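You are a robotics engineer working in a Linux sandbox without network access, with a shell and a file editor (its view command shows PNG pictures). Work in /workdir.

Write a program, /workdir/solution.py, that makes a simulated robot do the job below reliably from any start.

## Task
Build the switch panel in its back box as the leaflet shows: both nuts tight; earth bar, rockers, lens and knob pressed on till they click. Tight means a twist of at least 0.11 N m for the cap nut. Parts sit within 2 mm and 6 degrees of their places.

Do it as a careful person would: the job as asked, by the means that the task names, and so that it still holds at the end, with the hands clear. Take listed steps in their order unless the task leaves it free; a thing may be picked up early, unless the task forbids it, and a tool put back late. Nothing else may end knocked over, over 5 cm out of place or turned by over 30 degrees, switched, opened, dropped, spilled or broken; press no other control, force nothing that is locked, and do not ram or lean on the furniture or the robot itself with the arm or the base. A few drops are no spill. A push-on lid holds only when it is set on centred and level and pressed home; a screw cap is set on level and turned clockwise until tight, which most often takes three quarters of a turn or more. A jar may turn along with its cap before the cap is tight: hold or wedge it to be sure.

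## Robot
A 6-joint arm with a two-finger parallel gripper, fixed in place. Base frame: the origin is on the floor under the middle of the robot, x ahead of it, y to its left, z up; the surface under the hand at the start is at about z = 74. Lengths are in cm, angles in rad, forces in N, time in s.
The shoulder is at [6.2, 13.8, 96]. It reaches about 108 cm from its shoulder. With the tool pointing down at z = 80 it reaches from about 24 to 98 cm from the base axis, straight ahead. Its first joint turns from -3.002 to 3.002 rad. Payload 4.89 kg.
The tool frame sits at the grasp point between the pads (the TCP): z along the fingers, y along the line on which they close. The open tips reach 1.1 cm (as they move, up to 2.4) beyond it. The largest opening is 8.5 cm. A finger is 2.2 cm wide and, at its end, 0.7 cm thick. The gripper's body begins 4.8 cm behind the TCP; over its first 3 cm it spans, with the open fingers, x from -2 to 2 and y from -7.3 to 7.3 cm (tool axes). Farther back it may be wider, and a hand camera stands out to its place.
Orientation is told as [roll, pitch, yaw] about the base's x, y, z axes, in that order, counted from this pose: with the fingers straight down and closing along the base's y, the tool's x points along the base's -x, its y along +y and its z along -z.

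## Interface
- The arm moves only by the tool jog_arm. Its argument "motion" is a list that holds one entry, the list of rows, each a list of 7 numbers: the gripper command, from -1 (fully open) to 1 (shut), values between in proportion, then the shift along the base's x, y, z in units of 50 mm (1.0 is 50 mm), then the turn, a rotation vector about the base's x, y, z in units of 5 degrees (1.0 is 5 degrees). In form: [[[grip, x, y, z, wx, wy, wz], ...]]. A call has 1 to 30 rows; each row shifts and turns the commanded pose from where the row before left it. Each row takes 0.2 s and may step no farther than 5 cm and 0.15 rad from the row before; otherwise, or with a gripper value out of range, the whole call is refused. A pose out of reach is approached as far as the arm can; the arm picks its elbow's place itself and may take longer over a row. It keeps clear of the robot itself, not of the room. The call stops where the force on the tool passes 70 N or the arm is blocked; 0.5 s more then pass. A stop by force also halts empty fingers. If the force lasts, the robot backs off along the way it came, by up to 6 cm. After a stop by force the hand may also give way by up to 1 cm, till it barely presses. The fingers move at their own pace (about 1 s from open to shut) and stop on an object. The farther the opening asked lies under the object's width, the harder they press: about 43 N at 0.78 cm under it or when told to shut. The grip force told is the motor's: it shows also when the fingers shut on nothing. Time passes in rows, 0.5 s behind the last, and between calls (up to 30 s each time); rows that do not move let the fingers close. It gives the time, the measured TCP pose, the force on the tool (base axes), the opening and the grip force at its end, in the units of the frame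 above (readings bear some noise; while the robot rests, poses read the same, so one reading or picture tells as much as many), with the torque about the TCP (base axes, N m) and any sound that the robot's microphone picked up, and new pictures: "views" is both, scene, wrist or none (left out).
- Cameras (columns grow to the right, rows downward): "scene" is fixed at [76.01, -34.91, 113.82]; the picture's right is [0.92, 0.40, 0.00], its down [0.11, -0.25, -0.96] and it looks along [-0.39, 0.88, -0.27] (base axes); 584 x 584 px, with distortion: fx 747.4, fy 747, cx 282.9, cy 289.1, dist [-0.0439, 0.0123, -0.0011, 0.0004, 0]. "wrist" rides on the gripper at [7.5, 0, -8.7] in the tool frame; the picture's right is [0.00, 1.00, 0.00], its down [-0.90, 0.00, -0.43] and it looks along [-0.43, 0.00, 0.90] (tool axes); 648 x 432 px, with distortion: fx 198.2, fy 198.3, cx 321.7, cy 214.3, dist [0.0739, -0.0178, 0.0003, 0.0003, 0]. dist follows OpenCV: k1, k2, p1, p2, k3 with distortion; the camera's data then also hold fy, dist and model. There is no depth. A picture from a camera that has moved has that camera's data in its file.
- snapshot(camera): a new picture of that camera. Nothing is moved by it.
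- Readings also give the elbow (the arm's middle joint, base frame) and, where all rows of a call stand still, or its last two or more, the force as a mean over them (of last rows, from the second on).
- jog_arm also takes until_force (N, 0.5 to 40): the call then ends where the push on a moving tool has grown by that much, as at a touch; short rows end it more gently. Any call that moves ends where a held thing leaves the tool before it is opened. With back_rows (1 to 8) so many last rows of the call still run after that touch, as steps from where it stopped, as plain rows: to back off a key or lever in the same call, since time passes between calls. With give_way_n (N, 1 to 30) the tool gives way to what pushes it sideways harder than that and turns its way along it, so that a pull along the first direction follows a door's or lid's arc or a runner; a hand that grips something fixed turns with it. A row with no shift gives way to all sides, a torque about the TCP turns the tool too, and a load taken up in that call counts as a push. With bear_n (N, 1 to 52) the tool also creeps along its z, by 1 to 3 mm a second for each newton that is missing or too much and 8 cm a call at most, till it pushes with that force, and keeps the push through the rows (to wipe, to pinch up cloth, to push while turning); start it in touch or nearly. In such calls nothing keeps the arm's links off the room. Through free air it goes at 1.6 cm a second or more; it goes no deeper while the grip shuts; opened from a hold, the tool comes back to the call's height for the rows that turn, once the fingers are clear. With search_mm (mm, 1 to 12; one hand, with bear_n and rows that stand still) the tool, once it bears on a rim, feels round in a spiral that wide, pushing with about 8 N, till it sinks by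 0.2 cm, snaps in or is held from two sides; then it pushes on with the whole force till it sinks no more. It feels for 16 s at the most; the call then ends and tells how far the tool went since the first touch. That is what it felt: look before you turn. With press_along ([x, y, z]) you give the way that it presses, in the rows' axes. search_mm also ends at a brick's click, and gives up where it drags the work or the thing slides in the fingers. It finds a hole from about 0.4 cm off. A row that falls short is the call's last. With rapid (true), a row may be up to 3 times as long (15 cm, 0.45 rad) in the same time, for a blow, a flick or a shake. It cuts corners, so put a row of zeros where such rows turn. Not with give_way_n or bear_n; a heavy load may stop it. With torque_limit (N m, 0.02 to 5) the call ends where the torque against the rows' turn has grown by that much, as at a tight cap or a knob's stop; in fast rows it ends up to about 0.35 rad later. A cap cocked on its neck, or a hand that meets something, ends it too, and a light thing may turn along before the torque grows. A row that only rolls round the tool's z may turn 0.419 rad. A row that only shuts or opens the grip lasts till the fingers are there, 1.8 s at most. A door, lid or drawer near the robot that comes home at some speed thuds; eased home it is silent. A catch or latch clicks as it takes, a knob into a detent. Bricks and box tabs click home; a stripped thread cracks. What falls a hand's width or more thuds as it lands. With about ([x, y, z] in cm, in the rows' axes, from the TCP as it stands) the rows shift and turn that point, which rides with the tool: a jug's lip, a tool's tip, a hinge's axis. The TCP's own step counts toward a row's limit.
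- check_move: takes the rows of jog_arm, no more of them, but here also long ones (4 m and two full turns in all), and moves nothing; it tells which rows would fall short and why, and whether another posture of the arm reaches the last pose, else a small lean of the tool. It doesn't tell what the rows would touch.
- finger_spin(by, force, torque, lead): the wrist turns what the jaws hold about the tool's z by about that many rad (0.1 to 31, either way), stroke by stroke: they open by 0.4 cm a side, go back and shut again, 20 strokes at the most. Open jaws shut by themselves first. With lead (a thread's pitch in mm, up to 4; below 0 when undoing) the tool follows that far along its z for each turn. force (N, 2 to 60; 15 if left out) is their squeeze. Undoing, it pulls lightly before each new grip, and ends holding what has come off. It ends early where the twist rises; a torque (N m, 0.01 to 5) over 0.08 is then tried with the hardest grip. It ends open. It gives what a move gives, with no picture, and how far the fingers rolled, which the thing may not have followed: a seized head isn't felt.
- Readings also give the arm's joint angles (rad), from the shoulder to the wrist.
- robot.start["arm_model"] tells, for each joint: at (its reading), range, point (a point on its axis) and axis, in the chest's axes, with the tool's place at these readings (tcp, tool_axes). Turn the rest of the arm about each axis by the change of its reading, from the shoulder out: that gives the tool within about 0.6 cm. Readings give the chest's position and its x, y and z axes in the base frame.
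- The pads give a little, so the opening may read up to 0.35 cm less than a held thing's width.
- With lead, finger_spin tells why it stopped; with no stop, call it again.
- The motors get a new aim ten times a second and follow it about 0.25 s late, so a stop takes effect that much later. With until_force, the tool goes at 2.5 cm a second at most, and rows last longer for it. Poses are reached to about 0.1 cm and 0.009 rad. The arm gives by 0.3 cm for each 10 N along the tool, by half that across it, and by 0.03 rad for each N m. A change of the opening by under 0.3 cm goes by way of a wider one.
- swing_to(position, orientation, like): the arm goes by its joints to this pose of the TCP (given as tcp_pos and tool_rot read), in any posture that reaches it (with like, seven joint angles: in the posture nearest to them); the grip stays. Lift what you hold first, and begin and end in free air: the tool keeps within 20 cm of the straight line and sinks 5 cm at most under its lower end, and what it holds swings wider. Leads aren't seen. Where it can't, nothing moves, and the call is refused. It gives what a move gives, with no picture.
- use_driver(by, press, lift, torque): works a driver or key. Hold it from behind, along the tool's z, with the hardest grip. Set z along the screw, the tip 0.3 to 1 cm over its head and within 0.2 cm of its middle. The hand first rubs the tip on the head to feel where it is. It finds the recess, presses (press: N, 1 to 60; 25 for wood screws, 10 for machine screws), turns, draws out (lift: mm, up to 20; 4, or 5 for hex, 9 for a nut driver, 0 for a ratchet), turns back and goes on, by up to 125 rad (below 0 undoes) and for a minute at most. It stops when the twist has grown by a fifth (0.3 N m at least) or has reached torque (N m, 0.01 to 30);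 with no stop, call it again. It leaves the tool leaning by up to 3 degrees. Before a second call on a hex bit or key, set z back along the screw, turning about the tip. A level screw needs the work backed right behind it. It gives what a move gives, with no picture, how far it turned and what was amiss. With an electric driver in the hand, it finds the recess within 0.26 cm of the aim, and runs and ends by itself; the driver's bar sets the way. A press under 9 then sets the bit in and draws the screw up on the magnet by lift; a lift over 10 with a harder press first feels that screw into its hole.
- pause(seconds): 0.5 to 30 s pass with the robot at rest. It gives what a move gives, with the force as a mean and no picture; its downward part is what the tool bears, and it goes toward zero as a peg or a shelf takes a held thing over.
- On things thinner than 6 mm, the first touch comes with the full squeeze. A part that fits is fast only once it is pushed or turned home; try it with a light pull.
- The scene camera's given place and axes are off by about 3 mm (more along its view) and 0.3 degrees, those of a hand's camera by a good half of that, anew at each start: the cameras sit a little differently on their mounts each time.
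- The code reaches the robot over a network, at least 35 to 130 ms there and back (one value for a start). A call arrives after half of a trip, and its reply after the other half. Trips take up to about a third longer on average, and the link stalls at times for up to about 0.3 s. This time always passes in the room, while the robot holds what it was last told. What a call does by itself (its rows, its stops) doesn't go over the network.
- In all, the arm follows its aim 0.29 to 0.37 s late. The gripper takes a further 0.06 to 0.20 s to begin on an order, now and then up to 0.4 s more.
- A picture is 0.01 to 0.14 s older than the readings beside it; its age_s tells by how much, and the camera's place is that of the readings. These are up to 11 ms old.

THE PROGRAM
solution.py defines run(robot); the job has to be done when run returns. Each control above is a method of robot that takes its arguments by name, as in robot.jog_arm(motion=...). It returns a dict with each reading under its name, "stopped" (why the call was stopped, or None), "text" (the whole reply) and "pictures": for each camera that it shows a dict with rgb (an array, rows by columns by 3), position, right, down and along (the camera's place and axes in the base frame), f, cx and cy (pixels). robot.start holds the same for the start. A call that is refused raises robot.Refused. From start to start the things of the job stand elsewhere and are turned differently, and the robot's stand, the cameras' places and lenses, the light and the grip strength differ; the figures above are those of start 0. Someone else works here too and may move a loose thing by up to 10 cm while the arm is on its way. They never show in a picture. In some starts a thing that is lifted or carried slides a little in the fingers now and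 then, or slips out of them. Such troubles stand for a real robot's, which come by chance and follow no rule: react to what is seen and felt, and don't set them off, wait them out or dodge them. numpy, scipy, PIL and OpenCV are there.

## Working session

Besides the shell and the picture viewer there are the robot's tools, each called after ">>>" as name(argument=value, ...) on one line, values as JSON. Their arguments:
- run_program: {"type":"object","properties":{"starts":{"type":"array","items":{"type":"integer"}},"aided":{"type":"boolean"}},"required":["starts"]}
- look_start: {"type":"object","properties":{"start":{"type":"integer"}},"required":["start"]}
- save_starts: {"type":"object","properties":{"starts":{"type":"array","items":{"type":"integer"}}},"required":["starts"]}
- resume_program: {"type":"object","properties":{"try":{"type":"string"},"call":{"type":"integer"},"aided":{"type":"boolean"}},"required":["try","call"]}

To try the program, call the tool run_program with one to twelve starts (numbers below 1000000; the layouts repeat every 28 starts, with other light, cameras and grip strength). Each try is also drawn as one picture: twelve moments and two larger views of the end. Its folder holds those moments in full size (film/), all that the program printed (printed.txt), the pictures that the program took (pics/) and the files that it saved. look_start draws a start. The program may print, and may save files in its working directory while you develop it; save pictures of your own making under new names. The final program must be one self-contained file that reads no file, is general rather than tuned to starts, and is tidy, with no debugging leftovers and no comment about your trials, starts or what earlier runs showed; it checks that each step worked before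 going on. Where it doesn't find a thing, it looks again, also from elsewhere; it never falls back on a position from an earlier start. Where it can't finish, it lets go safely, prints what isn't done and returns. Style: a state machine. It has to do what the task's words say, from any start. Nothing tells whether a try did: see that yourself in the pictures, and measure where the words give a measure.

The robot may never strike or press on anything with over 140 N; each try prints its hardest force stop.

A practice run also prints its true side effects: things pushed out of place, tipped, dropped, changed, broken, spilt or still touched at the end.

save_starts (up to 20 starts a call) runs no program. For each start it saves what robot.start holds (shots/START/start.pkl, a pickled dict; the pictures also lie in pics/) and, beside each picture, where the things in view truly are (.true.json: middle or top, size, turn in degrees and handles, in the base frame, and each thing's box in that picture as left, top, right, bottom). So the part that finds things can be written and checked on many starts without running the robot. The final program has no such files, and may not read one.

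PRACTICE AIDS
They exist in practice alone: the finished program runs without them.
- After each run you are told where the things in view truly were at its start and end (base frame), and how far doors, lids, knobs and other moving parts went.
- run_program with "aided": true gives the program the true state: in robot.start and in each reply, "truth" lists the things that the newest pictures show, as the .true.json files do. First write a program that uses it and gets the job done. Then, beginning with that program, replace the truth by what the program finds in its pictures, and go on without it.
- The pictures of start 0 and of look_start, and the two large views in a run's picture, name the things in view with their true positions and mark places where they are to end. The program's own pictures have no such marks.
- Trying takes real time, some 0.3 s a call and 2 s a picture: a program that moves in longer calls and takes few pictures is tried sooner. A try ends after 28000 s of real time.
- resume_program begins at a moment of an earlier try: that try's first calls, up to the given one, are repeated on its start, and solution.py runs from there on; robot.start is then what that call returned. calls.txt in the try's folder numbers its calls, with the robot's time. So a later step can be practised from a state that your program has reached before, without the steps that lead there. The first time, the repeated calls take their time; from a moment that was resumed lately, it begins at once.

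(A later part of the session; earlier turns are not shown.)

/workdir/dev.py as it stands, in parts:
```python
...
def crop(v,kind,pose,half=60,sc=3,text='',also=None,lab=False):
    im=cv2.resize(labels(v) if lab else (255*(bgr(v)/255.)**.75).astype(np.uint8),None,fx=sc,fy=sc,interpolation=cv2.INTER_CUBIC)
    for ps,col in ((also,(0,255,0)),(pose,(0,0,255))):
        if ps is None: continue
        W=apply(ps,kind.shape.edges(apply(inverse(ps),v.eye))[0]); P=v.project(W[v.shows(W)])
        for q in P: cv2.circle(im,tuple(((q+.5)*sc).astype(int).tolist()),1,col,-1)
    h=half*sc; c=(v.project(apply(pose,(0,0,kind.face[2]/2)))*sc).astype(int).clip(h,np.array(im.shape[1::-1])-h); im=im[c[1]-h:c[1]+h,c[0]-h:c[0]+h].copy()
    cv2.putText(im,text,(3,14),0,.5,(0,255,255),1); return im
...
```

>>> run_program(starts=[285,286,287,288,289,290,291,292,293,294,295,296])

```text
start 285: the program ran to its end; ended at 1136 s after 403 calls; force stops 0; side effects: none; picture: runs/044_start285/film.png
truly, at the start (base frame, cm): module grid middle [42.6, 54.4, 74.4], turned -45.0 degrees; lamp module middle [23.2, 78.7, 76.1], turned 178.0 degrees; switch module middle [27.6, 72.5, 75.7], turned 37.0 degrees; switch module middle [39.8, 95.7, 75.7], turned -30.0 degrees; switch module middle [45.1, 77.9, 75.7], turned 74.0 degrees; dimmer module middle [41.3, 86.1, 76.2], turned -21.0 degrees; outlet module middle [30.7, 64.9, 75.7], turned 140.0 degrees; cover plate middle [57.8, 67.9, 74.4], turned -40.0 degrees; earth bar middle [67.8, 46.3, 74.7], turned 158.0 degrees; cap nut middle [40.8, 44.5, 74.8], turned 13.0 degrees; cap nut middle [59.8, 41.2, 74.8], turned 66.0 degrees; rocker middle [69.7, 30.6, 74.7], turned -19.0 degrees; rocker middle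 [66.4, 37.8, 74.7], turned 137.0 degrees; rocker middle [83.4, 47.3, 74.7], turned -142.0 degrees; lamp lens middle [62.9, 52.0, 74.6], turned -141.0 degrees; dimmer knob middle [50.4, 35.5, 74.7], turned 38.0 degrees
truly, at the end (base frame, cm): module grid middle [49.9, 61.2, 78.4], turned -45.0 degrees; lamp module middle [45.3, 65.8, 78.8], turned -45.0 degrees; switch module middle [49.0, 62.1, 78.4], turned 135.0 degrees; switch module middle [50.8, 60.3, 78.4], turned 135.0 degrees; switch module middle [47.1, 63.9, 78.4], turned 135.0 degrees; dimmer module middle [52.6, 58.5, 78.9], turned -45.0 degrees; outlet module middle [54.5, 56.6, 78.4], turned -45.0 degrees; cover plate middle [49.9, 61.2, 79.2], turned -45.0 degrees; cap nut middle [43.1, 68.0, 80.4], turned 73.0 degrees; cap nut middle [56.7, 54.4, 80.4], turned -26.0 degrees; rocker middle [49.0, 62.1, 80.4], turned 136.0 degrees; rocker middle [47.1, 63.9, 80.4], turned -45.0 degrees; rocker middle [50.8, 60.3, 80.4], turned 135.0 degrees; lamp lens middle [45.3, 65.8, 80.8], turned 24.0 degrees; dimmer knob middle [52.6, 58.5, 80.9], turned -36.0 degrees; back box middle [49.9, 61.2, 77.4], turned -45.0 degrees
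The panel is built.

start 286: the program ran to its end; ended at 1097 s after 390 calls; force stops 0; side effects: none; picture: runs/044_start286/film.png
truly, at the start (base frame, cm): module grid middle [41.7, 60.1, 74.4], turned -44.0 degrees; lamp module middle [28.3, 86.5, 76.1], turned 130.0 degrees; switch module middle [32.3, 74.1, 75.7], turned 69.0 degrees; switch module middle [33.2, 58.9, 75.7], turned -28.0 degrees; switch module middle [26.0, 79.5, 75.7], turned -128.0 degrees; dimmer module middle [19.6, 85.4, 76.2], turned 167.0 degrees; outlet module middle [30.9, 94.5, 75.7], turned -84.0 degrees; cover plate middle [54.7, 77.6, 74.4], turned -46.0 degrees; earth bar middle [83.9, 53.7, 74.7], turned 64.0 degrees; cap nut middle [63.0, 42.0, 74.8], turned 17.0 degrees; cap nut middle [60.8, 55.8, 74.8], turned -111.0 degrees; rocker middle [71.4, 58.6, 74.7], turned -99.0 degrees; rocker middle [55.6, 50.5, 74.7], turned 127.0 degrees; rocker middle [52.9, 45.9, 74.7], turned -114.0 degrees; lamp lens middle [75.1, 50.4, 74.6], turned -73.0 degrees; dimmer knob middle [65.7, 37.5, 74.7], turned 55.0 degrees
truly, at the end (base frame, cm): module grid middle [49.9, 68.2, 78.4], turned -45.0 degrees; lamp module middle [45.2, 72.8, 78.8], turned 135.0 degrees; switch module middle [50.8, 67.3, 78.4], turned 135.0 degrees; switch module middle [47.1, 71.0, 78.4], turned 135.0 degrees; switch module middle [49.0, 69.1, 78.4], turned -45.0 degrees; dimmer module middle [52.7, 65.5, 78.9], turned 135.0 degrees; outlet module middle [54.5, 63.7, 78.4], turned 135.0 degrees; cover plate middle [49.9, 68.3, 79.2], turned -45.0 degrees; cap nut middle [43.1, 75.0, 80.4], turned 87.0 degrees; cap nut middle [56.7, 61.5, 80.4], turned -179.0 degrees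; rocker middle [47.1, 71.0, 80.4], turned -45.0 degrees; rocker middle [50.8, 67.3, 80.4], turned -45.0 degrees; rocker middle [49.0, 69.1, 80.4], turned -45.0 degrees; lamp lens middle [45.2, 72.8, 80.8], turned 32.0 degrees; dimmer knob middle [52.7, 65.5, 80.9], turned 174.0 degrees; back box middle [49.9, 68.2, 77.4], turned -45.0 degrees
The panel is built.

start 287: the program ran to its end; ended at 1648 s after 617 calls; force stops 0; side effects: none; picture: runs/044_start287/film.png
truly, at the start (base frame, cm): module grid middle [45.0, 56.9, 74.4], turned -42.0 degrees; lamp module middle [45.6, 83.1, 76.1], turned -75.0 degrees; switch module middle [34.2, 75.0, 75.7], turned 157.0 degrees; switch module middle [39.1, 89.8, 75.7], turned -52.0 degrees; switch module middle [25.0, 73.8, 75.7], turned -59.0 degrees; dimmer module middle [29.0, 79.1, 76.2], turned -16.0 degrees; outlet module middle [32.3, 67.5, 75.7], turned -53.0 degrees; cover plate middle [60.3, 71.5, 74.4], turned -46.0 degrees; earth bar middle [77.1, 41.6, 74.7], turned -150.0 degrees; cap nut middle [72.2, 43.6, 74.8], turned 177.0 degrees; cap nut middle [55.1, 42.7, 74.8], turned -61.0 degrees; rocker middle [71.9, 52.5, 74.7], turned 171.0 degrees; rocker middle [70.0, 36.6, 74.7], turned -121.0 degrees; rocker middle [65.6, 49.5, 74.7], turned 76.0 degrees; lamp lens middle [33.8, 56.3, 74.6], turned -81.0 degrees; dimmer knob middle [46.6, 46.3, 74.7], turned 127.0 degrees
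truly, at the end (base frame, cm): module grid middle [53.4, 64.8, 78.4], turned -45.0 degrees; lamp module middle [48.8, 69.3, 78.8], turned -45.0 degrees; switch module middle [52.5, 65.7, 78.4], turned -45.0 degrees; switch module middle [54.4, 63.8, 78.4], turned 135.0 degrees; switch module middle [50.7, 67.5, 78.4], turned -45.0 degrees; dimmer module middle [56.2, 62.0, 78.9], turned -45.0 degrees; outlet module middle [58.0, 60.2, 78.4], turned -45.0 degrees; cover plate middle [53.4, 64.8, 79.2], turned 135.0 degrees; cap nut middle [60.2, 58.0, 80.4], turned 86.0 degrees; cap nut middle [46.6, 71.5, 80.4], turned 28.0 degrees; rocker middle [50.7, 67.5, 80.4], turned -45.0 degrees; rocker middle [54.4, 63.8, 80.4], turned 135.0 degrees; rocker middle [52.5, 65.7, 80.4], turned 135.0 degrees; lamp lens middle [48.8, 69.3, 80.8], turned 9.0 degrees; dimmer knob middle [56.2, 62.0, 80.9], turned 55.0 degrees; back box middle [53.4, 64.8, 77.4], turned -45.0 degrees
The outlet slipped out of the fingers.
The outlet slipped out of the fingers.
The panel is built.

start 288: the program ran to its end; ended at 1299 s after 476 calls; force stops 0; side effects: none; picture: runs/044_start288/film.png
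truly, at the start (base frame, cm): module grid middle [42.0, 47.1, 74.4], turned -58.0 degrees; lamp module middle [16.6, 65.9, 76.1], turned -49.0 degrees; switch module middle [31.7, 95.8, 75.7], turned -79.0 degrees; switch module middle [24.7, 73.4, 75.7], turned -33.0 degrees; switch module middle [29.9, 59.1, 75.7], turned 52.0 degrees; dimmer module middle [36.6, 80.8, 76.2], turned -169.0 degrees; outlet module middle [32.0, 87.6, 75.7], turned -127.0 degrees; cover plate middle [49.8, 68.0, 74.4], turned -50.0 degrees; earth bar middle [62.2, 50.3, 74.7], turned 101.0 degrees; cap nut middle [62.0, 60.1, 74.8], turned -175.0 degrees; cap nut middle [67.8, 35.8, 74.8], turned 138.0 degrees; rocker middle [75.8, 42.8, 74.7], turned 139.0 degrees; rocker middle [48.9, 31.4, 74.7], turned 40.0 degrees; rocker middle [63.8, 42.2, 74.7], turned 85.0 degrees; lamp lens middle [54.2, 37.3, 74.6], turned -109.0 degrees; dimmer knob middle [62.2, 31.9, 74.7], turned -122.0 degrees
truly, at the end (base frame, cm): module grid middle [42.8, 61.2, 78.4], turned -45.0 degrees; lamp module middle [38.2, 65.7, 78.8], turned -45.0 degrees; switch module middle [43.7, 60.3, 78.4], turned -45.0 degrees; switch module middle [41.9, 62.1, 78.4], turned -45.0 degrees; switch module middle [40.0, 64.0, 78.4], turned 135.0 degrees; dimmer module middle [45.5, 58.5, 78.9], turned -45.0 degrees; outlet module middle [47.4, 56.6, 78.4], turned 135.0 degrees; cover plate middle [42.8, 61.2, 79.2], turned -45.0 degrees; cap nut middle [36.0, 67.9, 80.4], turned -104.0 degrees; cap nut middle [49.6, 54.4, 80.4], turned 57.0 degrees; rocker middle [43.7, 60.3, 80.4], turned -45.0 degrees; rocker middle [40.0, 64.0, 80.4], turned 136.0 degrees; rocker middle [41.9, 62.1, 80.4], turned 135.0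 degrees; lamp lens middle [38.2, 65.7, 80.8], turned -4.0 degrees; dimmer knob middle [45.5, 58.5, 80.9], turned 164.0 degrees; back box middle [42.8, 61.2, 77.4], turned -45.0 degrees
The cover slipped out of the fingers.
The rocker slipped out of the fingers.
The panel is built.

start 289: the program ran to its end; ended at 1160 s after 384 calls; force stops 0; side effects: none; picture: runs/044_start289/film.png
truly, at the start (base frame, cm): module grid middle [40.2, 57.1, 74.4], turned -48.0 degrees; lamp module middle [24.1, 73.6, 76.1], turned 75.0 degrees; switch module middle [39.9, 82.1, 75.7], turned -84.0 degrees; switch module middle [29.9, 83.8, 75.7], turned -162.0 degrees; switch module middle [38.1, 93.3, 75.7], turned -100.0 degrees; dimmer module middle [13.9, 75.1, 76.2], turned -1.0 degrees; outlet module middle [26.6, 59.1, 75.7], turned 42.0 degrees; cover plate middle [53.4, 72.5, 74.4], turned -48.0 degrees; earth bar middle [57.9, 48.8, 74.7], turned -22.0 degrees; cap nut middle [77.6, 49.7, 74.8], turned 167.0 degrees; cap nut middle [34.7, 49.6, 74.8], turned -177.0 degrees; rocker middle [69.0, 53.6, 74.7], turned -154.0 degrees; rocker middle [64.3, 51.0, 74.7], turned -50.0 degrees; rocker middle [65.0, 44.5, 74.7], turned 173.0 degrees; lamp lens middle [61.4, 38.8, 74.6], turned 32.0 degrees; dimmer knob middle [60.0, 54.5, 74.7], turned 15.0 degrees
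truly, at the end (base frame, cm): module grid middle [46.4, 64.7, 78.4], turned -45.0 degrees; lamp module middle [41.8, 69.3, 78.8], turned 135.0 degrees; switch module middle [43.7, 67.4, 78.4], turned -45.0 degrees; switch module middle [45.5, 65.6, 78.4], turned -45.0 degrees; switch module middle [47.4, 63.8, 78.4], turned -45.0 degrees; dimmer module middle [49.2, 62.0, 78.9], turned 135.0 degrees; outlet module middle [51.0, 60.1, 78.4], turned -45.0 degrees; cover plate middle [46.4, 64.7, 79.2], turned -45.0 degrees; cap nut middle [53.2, 57.9, 80.4], turned 73.0 degrees; cap nut middle [39.6, 71.5, 80.4], turned -100.0 degrees; rocker middle [47.4, 63.8, 80.4], turned -45.0 degrees; rocker middle [43.7, 67.4, 80.4], turned 135.0 degrees; rocker middle [45.5, 65.6, 80.4], turned -45.0 degrees; lamp lens middle [41.8, 69.3, 80.8], turned 137.0 degrees; dimmer knob middle [49.2, 62.0, 80.9], turned 150.0 degrees; back box middle [46.4, 64.7, 77.4], turned -45.0 degrees
The panel is built.

start 290: the program ran to its end; ended at 1257 s after 457 calls; force stops 0; side effects: none; picture: runs/044_start290/film.png
truly, at the start (base frame, cm): module grid middle [18.7, 61.4, 74.4], turned 135.0 degrees; lamp module middle [10.9, 96.3, 76.1], turned -78.0 degrees; switch module middle [3.0, 71.0, 75.7], turned -145.0 degrees; switch module middle [11.9, 87.2, 75.7], turned 106.0 degrees; switch module middle [12.2, 76.9, 75.7], turned -152.0 degrees; dimmer module middle [27.1, 86.9, 76.2], turned 87.0 degrees; outlet module middle [-1.1, 83.3, 75.7], turned 49.0 degrees; cover plate middle [36.7, 75.4, 74.4], turned -45.0 degrees; earth bar middle [42.5, 36.7, 74.7], turned 163.0 degrees; cap nut middle [24.6, 64.4, 74.8], turned -3.0 degrees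; cap nut middle [54.9, 53.7, 74.8], turned 51.0 degrees; rocker middle [32.5, 48.7, 74.7], turned -21.0 degrees; rocker middle [50.1, 57.2, 74.7], turned -29.0 degrees; rocker middle [50.4, 50.1, 74.7], turned -77.0 degrees; lamp lens middle [19.4, 51.5, 74.6], turned -28.0 degrees; dimmer knob middle [36.1, 52.2, 74.7], turned -154.0 degrees
truly, at the end (base frame, cm): module grid middle [28.7, 68.3, 78.4], turned 135.0 degrees; lamp module middle [24.1, 72.9, 78.8], turned -45.0 degrees; switch module middle [25.9, 71.0, 78.4], turned -45.0 degrees; switch module middle [29.5, 67.4, 78.4], turned -45.0 degrees; switch module middle [27.7, 69.3, 78.4], turned -45.0 degrees; dimmer module middle [31.4, 65.6, 78.9], turned 135.0 degrees; outlet module middle [33.3, 63.7, 78.4], turned 135.0 degrees; cover plate middle [28.7, 68.3, 79.2], turned -45.0 degrees; cap nut middle [35.4, 61.5, 80.4], turned 70.0 degrees; cap nut middle [21.8, 75.1, 80.4], turned 135.0 degrees; rocker middle [29.5, 67.4, 80.4], turned 135.0 degrees; rocker middle [27.7, 69.3, 80.4], turned 135.0 degrees; rocker middle [25.9, 71.0, 80.4], turned -45.0 degrees; lamp lens middle [24.1, 72.9, 80.8], turned 73.0 degrees; dimmer knob middle [31.4, 65.6, 80.9], turned -78.0 degrees; back box middle [28.6, 68.3, 77.4], turned -45.0 degrees
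The switch slipped out of the fingers.
The panel is built.

start 291: the program ran to its end; ended at 1140 s after 403 calls; force stops 0; side effects: none; picture: runs/044_start291/film.png
truly, at the start (base frame, cm): module grid middle [30.6, 55.6, 74.4], turned 131.0 degrees; lamp module middle [17.7, 71.1, 76.1], turned 175.0 degrees; switch module middle [3.4, 81.4, 75.7], turned -8.0 degrees; switch module middle [26.4, 95.6, 75.7], turned -11.0 degrees; switch module middle [18.2, 79.9, 75.7], turned -2.0 degrees; dimmer module middle [20.3, 89.1, 76.2], turned 75.0 degrees; outlet module middle [12.0, 77.5, 75.7], turned 35.0 degrees; cover plate middle [39.9, 77.4, 74.4], turned -40.0 degrees; earth bar middle [68.6, 51.6, 74.7], turned 157.0 degrees; cap nut middle [44.3, 53.1, 74.8], turned -163.0 degrees; cap nut middle [61.1, 52.9, 74.8], turned 107.0 degrees; rocker middle [58.9, 41.5, 74.7], turned 150.0 degrees; rocker middle [49.6, 46.3, 74.7], turned 165.0 degrees; rocker middle [53.2, 34.8, 74.7], turned -152.0 degrees; lamp lens middle [63.3, 49.8, 74.6], turned 124.0 degrees; dimmer knob middle [51.4, 62.7, 74.7], turned 148.0 degrees
truly, at the end (base frame, cm): module grid middle [35.7, 68.3, 78.4], turned 135.0 degrees; lamp module middle [31.1, 72.8, 78.8], turned -45.0 degrees; switch module middle [33.0, 71.0, 78.4], turned -45.0 degrees; switch module middle [36.6, 67.3, 78.4], turned 135.0 degrees; switch module middle [34.8, 69.2, 78.4], turned 135.0 degrees; dimmer module middle [38.5, 65.5, 78.9], turned 135.0 degrees; outlet module middle [40.3, 63.7, 78.4], turned 135.0 degrees; cover plate middle [35.7, 68.3, 79.2], turned -45.0 degrees; cap nut middle [28.9, 75.0, 80.4], turned -128.0 degrees; cap nut middle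 [42.5, 61.5, 80.4], turned -103.0 degrees; rocker middle [34.8, 69.2, 80.4], turned -45.0 degrees; rocker middle [36.6, 67.3, 80.4], turned -45.0 degrees; rocker middle [33.0, 71.0, 80.4], turned -45.0 degrees; lamp lens middle [31.1, 72.8, 80.8], turned -119.0 degrees; dimmer knob middle [38.5, 65.5, 80.9], turned -122.0 degrees; back box middle [35.7, 68.2, 77.4], turned -45.0 degrees
The panel is built.

start 292: the program ran to its end; ended at 1104 s after 398 calls; force stops 0; side effects: none; picture: runs/044_start292/film.png
truly, at the start (base frame, cm): module grid middle [39.8, 48.1, 74.4], turned 138.0 degrees; lamp module middle [54.8, 49.4, 76.1], turned -44.0 degrees; switch module middle [27.2, 80.0, 75.7], turned 149.0 degrees; switch module middle [24.2, 91.0, 75.7], turned 53.0 degrees; switch module middle [24.3, 63.5, 75.7], turned 104.0 degrees; dimmer module middle [38.6, 80.7, 76.2], turned 73.0 degrees; outlet module middle [17.6, 76.3, 75.7], turned -81.0 degrees; cover plate middle [50.4, 68.2, 74.4], turned -50.0 degrees; earth bar middle [64.8, 36.7, 74.7], turned -16.0 degrees; cap nut middle [29.5, 71.2, 74.8], turned -120.0 degrees; cap nut middle [59.5, 57.3, 74.8], turned -113.0 degrees; rocker middle [45.8, 31.6, 74.7], turned 180.0 degrees; rocker middle [60.3, 41.9, 74.7], turned 154.0 degrees; rocker middle [69.9, 43.1, 74.7], turned 42.0 degrees; lamp lens middle [67.4, 51.6, 74.6], turned -87.0 degrees; dimmer knob middle [50.9, 37.2, 74.7], turned 120.0 degrees
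truly, at the end (base frame, cm): module grid middle [42.8, 61.1, 78.4], turned -45.0 degrees; lamp module middle [38.3, 65.7, 78.8], turned 135.0 degrees; switch module middle [41.9, 62.0, 78.4], turned 135.0 degrees; switch module middle [43.8, 60.2, 78.4], turned 135.0 degrees; switch module middle [40.1, 63.9, 78.4], turned 135.0 degrees; dimmer module middle [45.6, 58.4, 78.9], turned 135.0 degrees; outlet module middle [47.4, 56.6, 78.4], turned 135.0 degrees; cover plate middle [42.8, 61.2, 79.2], turned -45.0 degrees; cap nut middle [49.6, 54.4, 80.4], turned 84.0 degrees; cap nut middle [36.1, 68.0, 80.4], turned -26.0 degrees; rocker middle [43.8, 60.2, 80.4], turned -45.0 degrees; rocker middle [41.9, 62.0, 80.4], turned -45.0 degrees; rocker middle [40.1, 63.9, 80.4], turned 135.0 degrees; lamp lens middle [38.3, 65.7, 80.8], turned 18.0 degrees; dimmer knob middle [45.6, 58.4, 80.9], turned -136.0 degrees; back box middle [42.8, 61.2, 77.4], turned -45.0 degrees
The panel is built.

start 293: the program ran to its end; ended at 1221 s after 400 calls; force stops 0; side effects: none; picture: runs/044_start293/film.png
truly, at the start (base frame, cm): module grid middle [28.7, 60.3, 74.4], turned -56.0 degrees; lamp module middle [21.7, 81.7, 76.1], turned -64.0 degrees; switch module middle [24.5, 93.6, 75.7], turned -137.0 degrees; switch module middle [18.7, 75.5, 75.7], turned -91.0 degrees; switch module middle [15.6, 85.0, 75.7], turned -153.0 degrees; dimmer module middle [28.8, 86.2, 76.2], turned 53.0 degrees; outlet module middle [12.6, 67.3, 75.7], turned 119.0 degrees; cover plate middle [46.8, 72.3, 74.4], turned -46.0 degrees; earth bar middle [57.2, 53.5, 74.7], turned 156.0 degrees; cap nut middle [51.2, 39.0, 74.8], turned 49.0 degrees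; cap nut middle [46.7, 64.6, 74.8], turned 132.0 degrees; rocker middle [27.8, 79.9, 74.7], turned 176.0 degrees; rocker middle [39.4, 49.6, 74.7], turned -167.0 degrees; rocker middle [66.0, 40.6, 74.7], turned -86.0 degrees; lamp lens middle [33.6, 83.4, 74.6], turned 15.0 degrees; dimmer knob middle [73.2, 60.3, 74.7], turned 85.0 degrees
truly, at the end (base frame, cm): module grid middle [39.3, 64.7, 78.4], turned -45.0 degrees; lamp module middle [34.7, 69.3, 78.8], turned -45.0 degrees; switch module middle [40.3, 63.8, 78.4], turned -45.0 degrees; switch module middle [38.4, 65.6, 78.4], turned -45.0 degrees; switch module middle [36.6, 67.4, 78.4], turned -45.0 degrees; dimmer module middle [42.1, 61.9, 78.9], turned 135.0 degrees; outlet module middle [43.9, 60.1, 78.4], turned 135.0 degrees; cover plate middle [39.3, 64.8, 79.2], turned -45.0 degrees; cap nut middle [32.5, 71.5, 80.4], turned 135.0 degrees; cap nut middle [46.1, 57.9, 80.4], turned -24.0 degrees; rocker middle [40.3, 63.8, 80.4], turned -45.0 degrees; rocker middle [36.6, 67.4, 80.4], turned -45.0 degrees; rocker middle [38.4, 65.6, 80.4], turned -45.0 degrees; lamp lens middle [34.7, 69.3, 80.8], turned 90.0 degrees; dimmer knob middle [42.1, 61.9, 80.9], turned 160.0 degrees; back box middle [39.3, 64.7, 77.4], turned -45.0 degrees
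The panel is built.

start 294: the program ran to its end; ended at 1205 s after 437 calls; force stops 0; side effects: none; picture: runs/044_start294/film.png
truly, at the start (base frame, cm): module grid middle [42.6, 51.6, 74.4], turned -41.0 degrees; lamp module middle [34.4, 48.5, 76.1], turned -128.0 degrees; switch module middle [27.7, 70.0, 75.7], turned 64.0 degrees; switch module middle [25.5, 88.1, 75.7], turned 37.0 degrees; switch module middle [21.4, 75.3, 75.7], turned -32.0 degrees; dimmer module middle [38.4, 84.2, 76.2], turned 137.0 degrees; outlet module middle [23.8, 82.0, 75.7], turned -172.0 degrees; cover plate middle [51.4, 71.7, 74.4], turned 141.0 degrees; earth bar middle [66.6, 56.3, 74.7], turned 2.0 degrees; cap nut middle [27.0, 61.3, 74.8], turned 1.0 degrees; cap nut middle [67.1, 40.2, 74.8], turned 79.0 degrees; rocker middle [61.8, 50.7, 74.7], turned -80.0 degrees; rocker middle [73.3, 51.8, 74.7], turned -55.0 degrees; rocker middle [43.4, 40.2, 74.7], turned -179.0 degrees; lamp lens middle [51.3, 36.5, 74.6], turned -4.0 degrees; dimmer knob middle [61.2, 38.1, 74.7], turned -76.0 degrees
truly, at the end (base frame, cm): module grid middle [46.3, 64.7, 78.4], turned 135.0 degrees; lamp module middle [41.7, 69.3, 78.8], turned -45.0 degrees; switch module middle [47.2, 63.8, 78.4], turned 135.0 degrees; switch module middle [43.5, 67.5, 78.4], turned 135.0 degrees; switch module middle [45.4, 65.6, 78.4], turned -45.0 degrees; dimmer module middle [49.1, 61.9, 78.9], turned 135.0 degrees; outlet module middle [50.9, 60.1, 78.4], turned 135.0 degrees; cover plate middle [46.3, 64.7, 79.2], turned 135.0 degrees; cap nut middle [39.6, 71.5, 80.4], turned 52.0 degrees; cap nut middle [53.1, 57.9, 80.4], turned -16.0 degrees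; rocker middle [47.2, 63.8, 80.4], turned -45.0 degrees; rocker middle [43.5, 67.5, 80.4], turned 135.0 degrees; rocker middle [45.4, 65.6, 80.4], turned -45.0 degrees; lamp lens middle [41.7, 69.3, 80.8], turned 100.0 degrees; dimmer knob middle [49.1, 61.9, 80.9], turned -151.0 degrees; back box middle [46.3, 64.7, 77.4], turned -45.0 degrees
The switch slipped out of the fingers.
The cover slipped out of the fingers.
The panel is built.

start 295: the program ran to its end; ended at 1129 s after 395 calls; force stops 0; side effects: none; picture: runs/044_start295/film.png
truly, at the start (base frame, cm): module grid middle [28.7, 46.1, 74.4], turned -48.0 degrees; lamp module middle [29.3, 74.7, 76.1], turned -56.0 degrees; switch module middle [23.6, 77.9, 75.7], turned -136.0 degrees; switch module middle [19.3, 69.8, 75.7], turned 3.0 degrees; switch module middle [35.3, 89.8, 75.7], turned 133.0 degrees; dimmer module middle [6.3, 71.5, 76.2], turned -126.0 degrees; outlet module middle [12.2, 74.6, 75.7], turned 70.0 degrees; cover plate middle [44.6, 66.5, 74.4], turned -43.0 degrees; earth bar middle [32.0, 55.1, 74.7], turned 137.0 degrees; cap nut middle [41.0, 42.9, 74.8], turned 125.0 degrees; cap nut middle [42.6, 37.8, 74.8], turned -109.0 degrees; rocker middle [50.6, 37.9, 74.7], turned 150.0 degrees; rocker middle [58.0, 43.2, 74.7], turned -86.0 degrees; rocker middle [62.2, 32.8, 74.7], turned 158.0 degrees; lamp lens middle [42.5, 31.9, 74.6], turned -17.0 degrees; dimmer knob middle [46.1, 27.8, 74.7], turned 141.0 degrees
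truly, at the end (base frame, cm): module grid middle [39.3, 57.6, 78.4], turned -45.0 degrees; lamp module middle [34.7, 62.2, 78.8], turned -45.0 degrees; switch module middle [36.5, 60.4, 78.4], turned -45.0 degrees; switch module middle [38.4, 58.6, 78.4], turned 135.0 degrees; switch module middle [40.2, 56.7, 78.4], turned 135.0 degrees; dimmer module middle [42.1, 54.9, 78.9], turned -45.0 degrees; outlet module middle [43.9, 53.0, 78.4], turned -45.0 degrees; cover plate middle [39.3, 57.6, 79.2], turned -45.0 degrees; cap nut middle [32.5, 64.5, 80.4], turned -163.0 degrees; cap nut middle [46.0, 50.9, 80.4], turned 158.0 degrees; rocker middle [36.5, 60.4, 80.4], turned -45.0 degrees; rocker middle [38.4, 58.6, 80.4], turned -45.0 degrees; rocker middle [40.2, 56.7, 80.4], turned -45.0 degrees; lamp lens middle [34.7, 62.2, 80.8], turned 100.0 degrees; dimmer knob middle [42.1, 54.9, 80.9], turned -99.0 degrees; back box middle [39.3, 57.7, 77.4], turned -45.0 degrees
The panel is built.

start 296: the program ran to its end; ended at 1067 s after 380 calls; force stops 0; side effects: none; picture: runs/044_start296/film.png
truly, at the start (base frame, cm): module grid middle [30.1, 49.4, 74.4], turned -50.0 degrees; lamp module middle [15.8, 71.0, 76.1], turned 17.0 degrees; switch module middle [7.9, 82.9, 75.7], turned 44.0 degrees; switch module middle [8.9, 75.9, 75.7], turned 156.0 degrees; switch module middle [-1.5, 73.7, 75.7], turned -107.0 degrees; dimmer module middle [9.9, 66.1, 76.2], turned -107.0 degrees; outlet module middle [3.0, 69.4, 75.7], turned 149.0 degrees; cover plate middle [40.2, 69.8, 74.4], turned 135.0 degrees; earth bar middle [62.3, 47.6, 74.7], turned 45.0 degrees; cap nut middle [49.1, 57.9, 74.8], turned -139.0 degrees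; cap nut middle [42.0, 47.1, 74.8], turned 118.0 degrees; rocker middle [42.7, 34.9, 74.7], turned 122.0 degrees; rocker middle [49.8, 40.4, 74.7], turned 73.0 degrees; rocker middle [25.2, 43.8, 74.7], turned -162.0 degrees; lamp lens middle [18.4, 61.6, 74.6], turned -157.0 degrees; dimmer knob middle [45.5, 44.0, 74.7], turned 59.0 degrees
truly, at the end (base frame, cm): module grid middle [32.2, 64.7, 78.4], turned -45.0 degrees; lamp module middle [27.6, 69.3, 78.8], turned 135.0 degrees; switch module middle [29.4, 67.5, 78.4], turned 135.0 degrees; switch module middle [33.1, 63.8, 78.4], turned 135.0 degrees; switch module middle [31.2, 65.6, 78.4], turned -45.0 degrees; dimmer module middle [35.0, 61.9, 78.9], turned -45.0 degrees; outlet module middle [36.8, 60.1, 78.4], turned 135.0 degrees; cover plate middle [32.1, 64.7, 79.2], turned -45.0 degrees; cap nut middle [25.4, 71.5, 80.4], turned -68.0 degrees; cap nut middle [38.9, 57.9, 80.4], turned -114.0 degrees; rocker middle [29.4, 67.5, 80.4], turned -45.0 degrees; rocker middle [31.2, 65.6, 80.4], turned 135.0 degrees; rocker middle [33.1, 63.8, 80.4], turned -45.0 degrees; lamp lens middle [27.6, 69.3, 80.8], turned -82.0 degrees; dimmer knob middle [35.0, 61.9, 80.9], turned 164.0 degrees; back box middle [32.2, 64.7, 77.4], turned -45.0 degrees
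The panel is built.
```

```bash
cd /workdir; cp solution.py safe_044.py; rm -rf src_v29; cp -r src src_v29; md5sum solution.py safe_044.py; ls runs/044_start287 runs/044_start287/film; head -c 1500 runs/044_start287/calls.txt; echo; for s in $(seq 285 296); do echo "$s: $(cat runs/044_start$s/printed.txt | tr '\n' '|' | cut -c1-300)"; done
```

```text
56dd22847ee67721a8cc357fe1d725b9  solution.py
56dd22847ee67721a8cc357fe1d725b9  safe_044.py
runs/044_start287:
calls.txt
film
film.png
pics
printed.txt
solution.py

runs/044_start287/film:
00_0s.png
01_29s.png
02_108s.png
03_155s.png
04_228s.png
05_361s.png
06_502s.png
07_771s.png
08_904s.png
09_1058s.png
10_1451s.png
11_1648s.png
1 0.1 s snapshot
2 6.2 s jog_arm
3 6.3 s snapshot
4 11.0 s jog_arm
5 12.6 s jog_arm
6 12.7 s snapshot
7 16.6 s jog_arm
8 18.2 s jog_arm
9 18.3 s snapshot
10 22.1 s jog_arm
11 23.8 s jog_arm
12 23.9 s snapshot
13 27.6 s jog_arm
14 29.3 s jog_arm
15 29.4 s snapshot
16 33.2 s jog_arm
17 34.9 s jog_arm
18 35.0 s snapshot
19 38.8 s jog_arm
20 40.4 s jog_arm
21 40.5 s snapshot
22 45.0 s jog_arm
23 46.6 s jog_arm
24 46.7 s snapshot
25 50.8 s jog_arm
26 52.4 s jog_arm
27 52.5 s snapshot
28 55.0 s jog_arm
29 56.6 s jog_arm
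30 56.7 s snapshot
31 61.3 s jog_arm
32 63.0 s jog_arm
33 63.1 s snapshot
34 91.9 s jog_arm
35 94.5 s jog_arm
36 94.7 s snapshot
37 99.5 s jog_arm
38 101.1 s jog_arm
39 103.7 s jog_arm
40 103.8 s snapshot
41 107.9 s jog_arm
42 109.5 s jog_arm
43 109.6 s snapshot
44 113.7 s jog_arm
45 115.3 s jog_arm
46 115.4 s snapshot
47 115.6 s snapshot
48 124.5 s jog_arm
49 127.2 s jog_arm
50 127.3 s snapshot
51 131.7 s jog_arm
52 134.1 s jog_arm
53 134.2 s snapshot
54 138.7 s jog_arm
55 141.4 s jog_arm
56 141.5 s snapshot
57 141.6 s snapshot
58 147.2 s jog_arm
59 149.8 s jog_arm
60 149.9 s snapshot
61 151.7 s jog_arm
62 155.1 s jog_arm
63 156.3 s jog_arm
64 156.4 s snapshot
65 158.9 s jog_arm
66 164.7 s jog_arm
67 166.9 s jog_arm
68 167.1 s snapshot
69 170.3 s jog_arm
70 173.3 s jog_arm
71 175.7 s jog_arm
72 177.4 s jog_arm
73 179.6 s jog_arm
74 182.2 s jog_arm
75 184.9 s jog_arm
76 187.9 s jog_arm
77 190.3 s jog_arm
78 190.4 s snapshot
79 192.6 s jog_arm
80 195.8 s jog_arm
81 1
285: The panel is built.|
286: The panel is built.|
287: The outlet slipped out of the fingers.|The outlet slipped out of the fingers.|The panel is built.|
288: The cover slipped out of the fingers.|The rocker slipped out of the fingers.|The panel is built.|
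289: The panel is built.|
290: The switch slipped out of the fingers.|The panel is built.|
291: The panel is built.|
292: The panel is built.|
293: The panel is built.|
294: The switch slipped out of the fingers.|The cover slipped out of the fingers.|The panel is built.|
295: The panel is built.|
296: The panel is built.|
```

View /workdir/runs/044_start287/film.png

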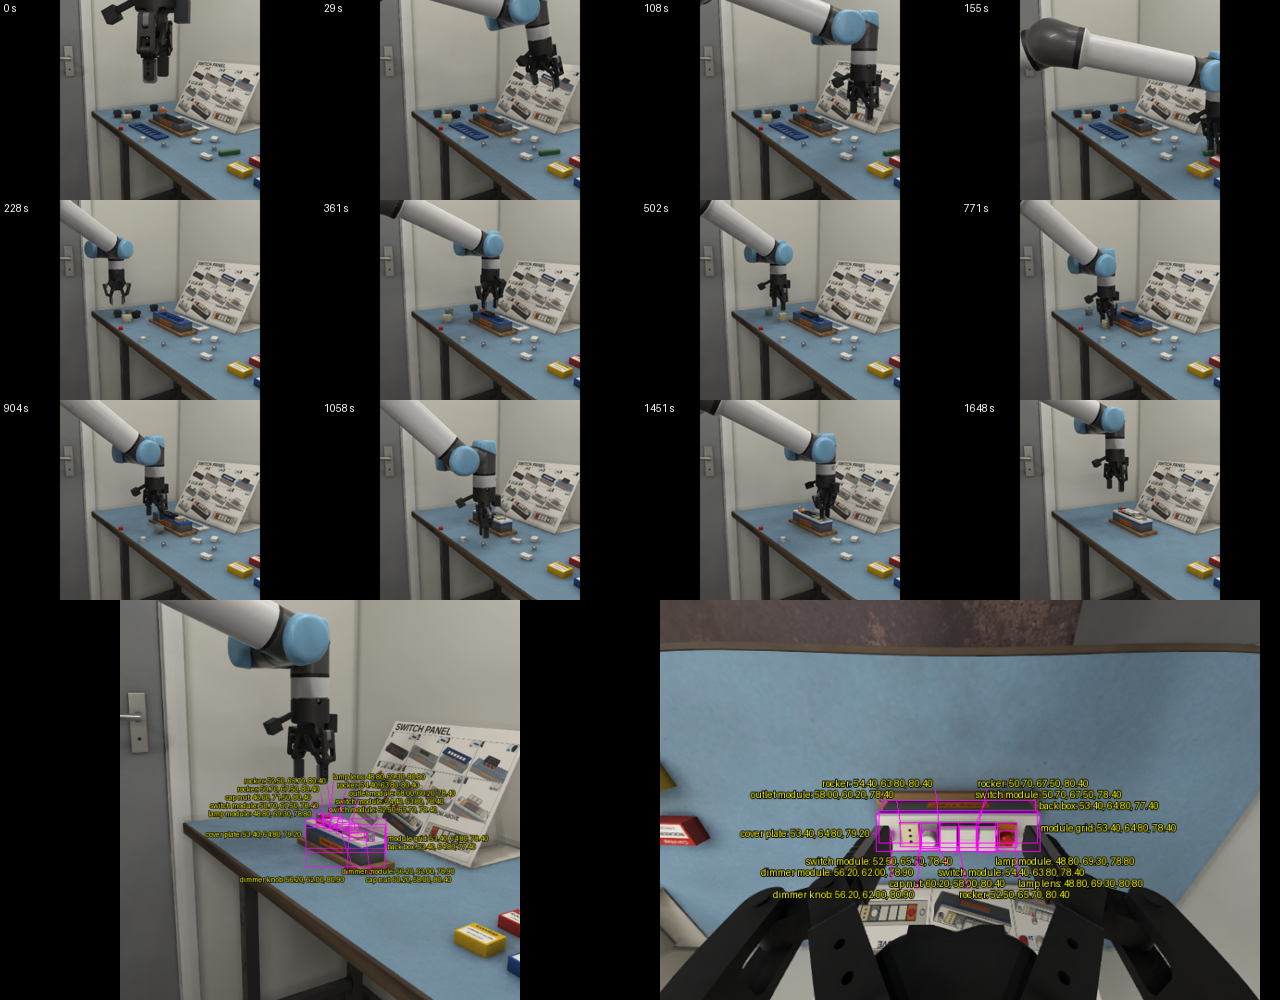

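```bash
cd /workdir; grep -n -i "open(\|pickle\|truth\|\.json\|imwrite\|imread\|np\.save\|np\.load\|debug\|trial\|start [0-9]\|note(\|TODO\|aided\|time\.sleep" solution.py; echo ---; grep -n "^import\|^from" solution.py; echo ---; grep -n "print(" solution.py; echo ---; python3 -m pyflakes solution.py 2>&1 | head; python3 -c "import ast;ast.parse(open('solution.py').read());print('parses')"; sed -n 1,30p solution.py; python3 - <<'E'
from PIL import Image
import glob
ims=[]
for s in range(285,297):
    im=Image.open(f'/workdir/runs/044_start{s}/film.png').convert('RGB')
    f=sorted(glob.glob(f'/workdir/runs/044_start{s}/film/11_*'))[0]
    ims.append(Image.open(f).convert('RGB'))
print([i.size for i in ims][:2])
W=Image.new('RGB',(4*400,3*300))
for k,i in enumerate(ims):
    w,h=i.size
    W.paste(i.crop((0,int(h*0.25),w,h)).resize((400,300)),((k%4)*400,(k//4)*300))
W.save('/workdir/tmp/ends_044.png')
E
ls runs/044_start294/pics | tail -4; ls runs/044_start294/pics | wc -l
```

```text
---
6:import re
7:from collections import Counter
8:from copy import copy
9:from dataclasses import dataclass, replace
10:from enum import Enum, auto
11:from functools import lru_cache
12:from itertools import product
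14:import cv2
15:import numpy as np
16:from scipy import ndimage
17:from scipy.spatial.transform import Rotation
---
1421:                print(f'A move was refused: {refusal}')
1424:        print(f'Not fitted: {left}.' if left else 'The panel is built.')
1577:        print('The back box was not found.')
1632:        print(f'There is no room to take the {kind.name}.')
1773:        print(f'The {kind.name} slipped out of the fingers.')
1906:            print(f'The {kind.name} sprang out of its catch.')
---
python3.13: No module named pyflakes
parses
"""Builds the switch panel in its back box, part by part, as the leaflet shows.

Lengths are in cm, angles in rad, forces in N. Poses are 4 x 4 matrices in the base frame.
A part's own frame has its origin in the middle of its underside and z up.
"""
import re
from collections import Counter
from copy import copy
from dataclasses import dataclass, replace
from enum import Enum, auto
from functools import lru_cache
from itertools import product

import cv2
import numpy as np
from scipy import ndimage
from scipy.spatial.transform import Rotation

TABLE = 74.0
UP = np.array([0.0, 0.0, 1.0])


# ---------------------------------------------------------------- geometry

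def turn(vector):
    return Rotation.from_rotvec(vector).as_matrix()


def turn_between(start, end):
    return Rotation.from_matrix(end[:3, :3] @ start[:3, :3].T).as_rotvec()
[(640, 400), (640, 400)]
476_wrist.json
476_wrist.png
480_wrist.json
480_wrist.png
176
```

View /workdir/runs/044_start294/film.png

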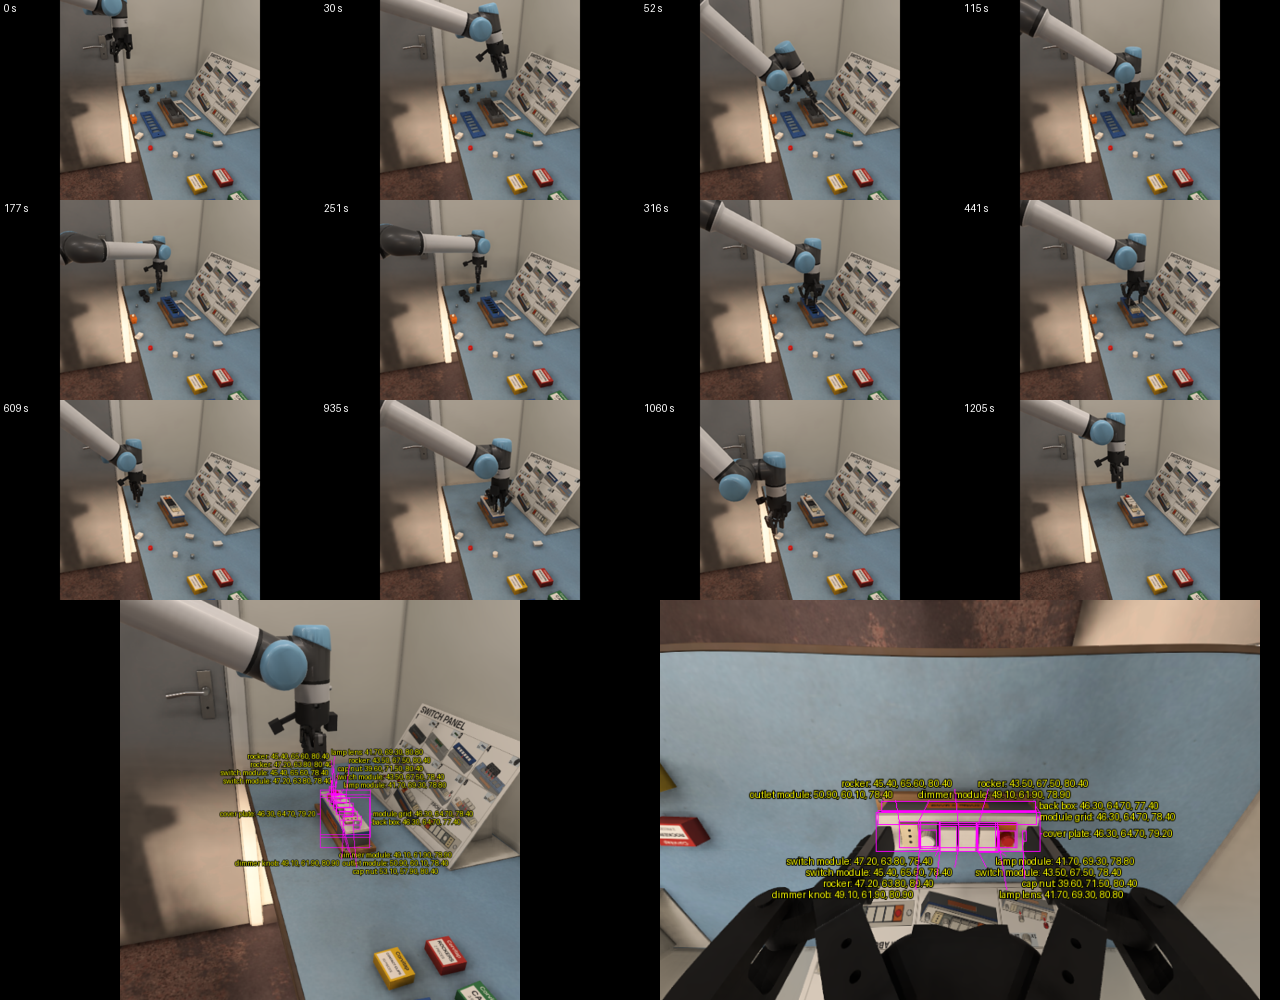

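View /workdir/tmp/ends_044.png

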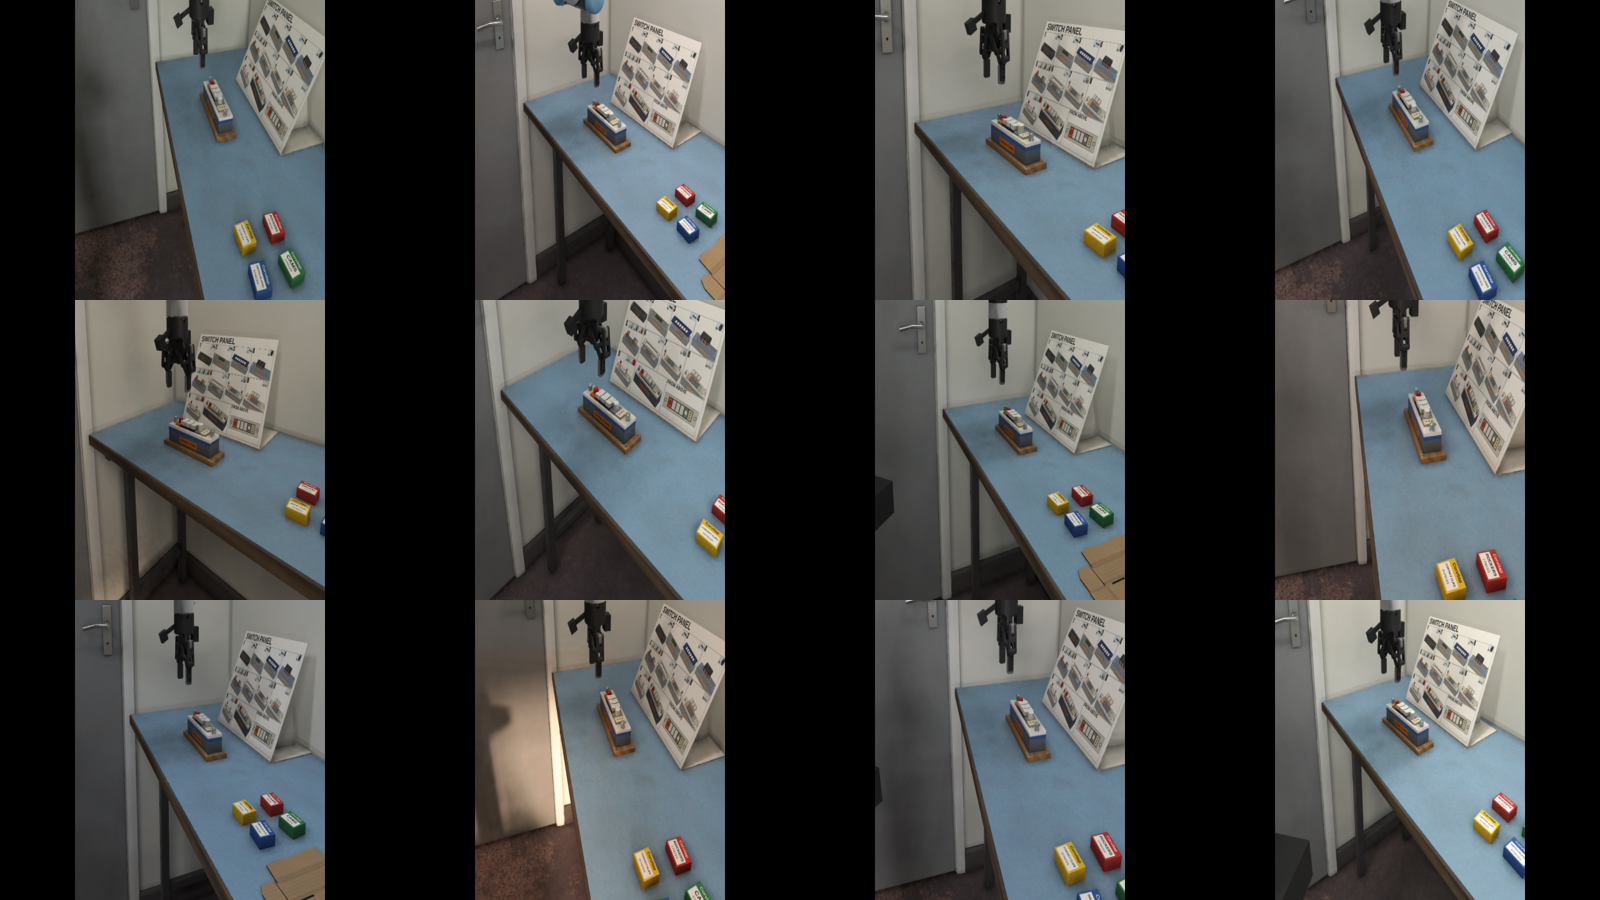

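```bash
cd /workdir; grep -n "#" solution.py | cut -c1-170; echo; grep -n -A16 "def spin" solution.py; cmp solution.py runs/044_start296/solution.py && echo "solution.py is the file that was tried"
```

```text
23:# ---------------------------------------------------------------- geometry
92:# ---------------------------------------------------------------- the hand
96:# A finger from its tip up: half width, thickness, and from where to where.
122:BODY_BLOCKS = [block(3.8, 3.8, -30.5, -7.8),              # palm and wrist
123:               block(3.2, 1.6, -12.5, -7.9, x=6.7),       # camera
124:               block(1.6, 2.0, -11.7, -7.5, x=-5.1)]      # cable box
188:# ---------------------------------------------------------------- the parts
196:        self.pose = np.eye(4)       # how it lies
346:    colours: tuple          # of its top face
347:    face: tuple             # half length, half width and height of that face
348:    hole: tuple = (0, 0)    # half sizes of the face's middle, which has another colour
350:    width: float = 0.0      # between the fingers
351:    tips: float = 0.0       # height of the finger tips over its underside
352:    seat: float = 0.0       # height of its underside over the table when it is home
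353:    entry: float = 0.0      # that height where it first meets its place
354:    slots: tuple = (0.0,)   # its places along the box
356:    rests: tuple = ()       # how it can lie tipped over: turned about its z, then leant about y, in degrees
357:    lean: float = 0.0       # how far it is tipped over; its top then lies toward x
358:    righted: 'Kind' = None  # what a turn back about y makes of it
359:    vague: bool = False     # it lies anyhow; but for a plate, the shape is only a block around it
404:PALE = ('white', 'grey')        # white looks grey in the hand's shadow
439:    sure: bool = True       # how it lies needs no closer look
440:    handled: bool = False   # the fingers have been at it, so it may lie anyhow
452:# ---------------------------------------------------------------- pictures
454:# Log brightness, log red/green and log blue/green against the bench top, then the spread of
455:# the brightness and that of the tint.
491:        # Where the background is the floor, and where it is anything but the bench's top.
596:# ---------------------------------------------------------------- finding things
670:        self.allowed = True     # the cells in which things are sought
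843:        lowest = 0.8 * kind.height if self.kind is NUT else 0.0     # a nut's sides mirror the bench
1003:# ---------------------------------------------------------------- room to move
1015:        self.barred = barred        # tool poses that the arm did not get to
1024:        self.whole = cv2.blur(whole.astype(np.float32), (5, 5))     # with what stands on it, fading at its edges
1031:        # What breaks the top is a low thing, unless it joins what stands at the back: then it is the
1032:        # foot of a board that leans back, such as the leaflet. Where there is no top at all is a wall.
1040:        # Things may stand out from a wall in front of the bench, where no picture shows it.
1115:        if apart(start, goal) > 2:      # a loose part may have been moved into the way
1148:    slack: float = 0.0      # by how much the part may turn out to be narrower
1179:        end = 2.84 if kind.upright is COVER else 3.08       # from the opening to the plate's end
1235:    cramped = cramped or part.kind.round and part.kind.vague        # a nut by its stud
1251:    grip = raised(grip, max(0.0, -apply(grip, hand)[:, 2].min()) + 0.3)     # the fingers may touch down first
1269:# ---------------------------------------------------------------- the arm
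1284:        self.clicked = False        # a catch has taken, and not let go since
1314:                    self.grip(self.opening)     # the width tells nothing until the fingers are at rest
1370:# ---------------------------------------------------------------- the job
1391:GOOD_SCORE = 0.3        # of an upright part's top face
1392:FAIR_SCORE = 0.17       # of a close-up
1393:CLEAR_SCORE = 0.35      # of a close-up that can show nothing else
1394:# How often a state may come round within one step of the leaflet.
1405:        self.shunned = []       # parts that the one in work is moved away from
1406:        self.held = None        # the part's pose in the tool frame
1408:        self.misses = 0         # looks and grasps that failed in a row
1426:    # ------------------------------------------------------------ helpers
1513:        found.append(Thing(kind, there, min(support, 0.7) - 0.28))      # its edges alone, where the colours fail
1557:    # ------------------------------------------------------------ states
1777:        if dropped_in and kind is not NUT:      # a nut is as likely to lie beside its stud

1357:    def spin(self, angle, torque, lead):
1358-        """Turns what the fingers hold; returns the twist that ended it, or 0."""
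1359-        self._take(self.robot.finger_spin(by=angle, force=25, torque=torque, lead=lead))
1360-        self.aim, self.opening = self.pose, min(self.width, OPEN)
1361-        reason = self.reply['stopped'] or ''
1362-        slipped = re.search(r'at about (\S+) N m', reason)
1363-        return torque if 'torque asked for' in reason else float(slipped.group(1)) if slipped else 0.0
1364-
1365-    def look(self):
1366-        picture = self.robot.snapshot(camera='wrist')['pictures']['wrist']
1367-        return View(picture, self.pose, self.width, self.mount, self.tint)
1368-
1369-
1370-# ---------------------------------------------------------------- the job
1371-
1372-class State(Enum):
1373-    LOCATE = auto()
solution.py is the file that was tried
```

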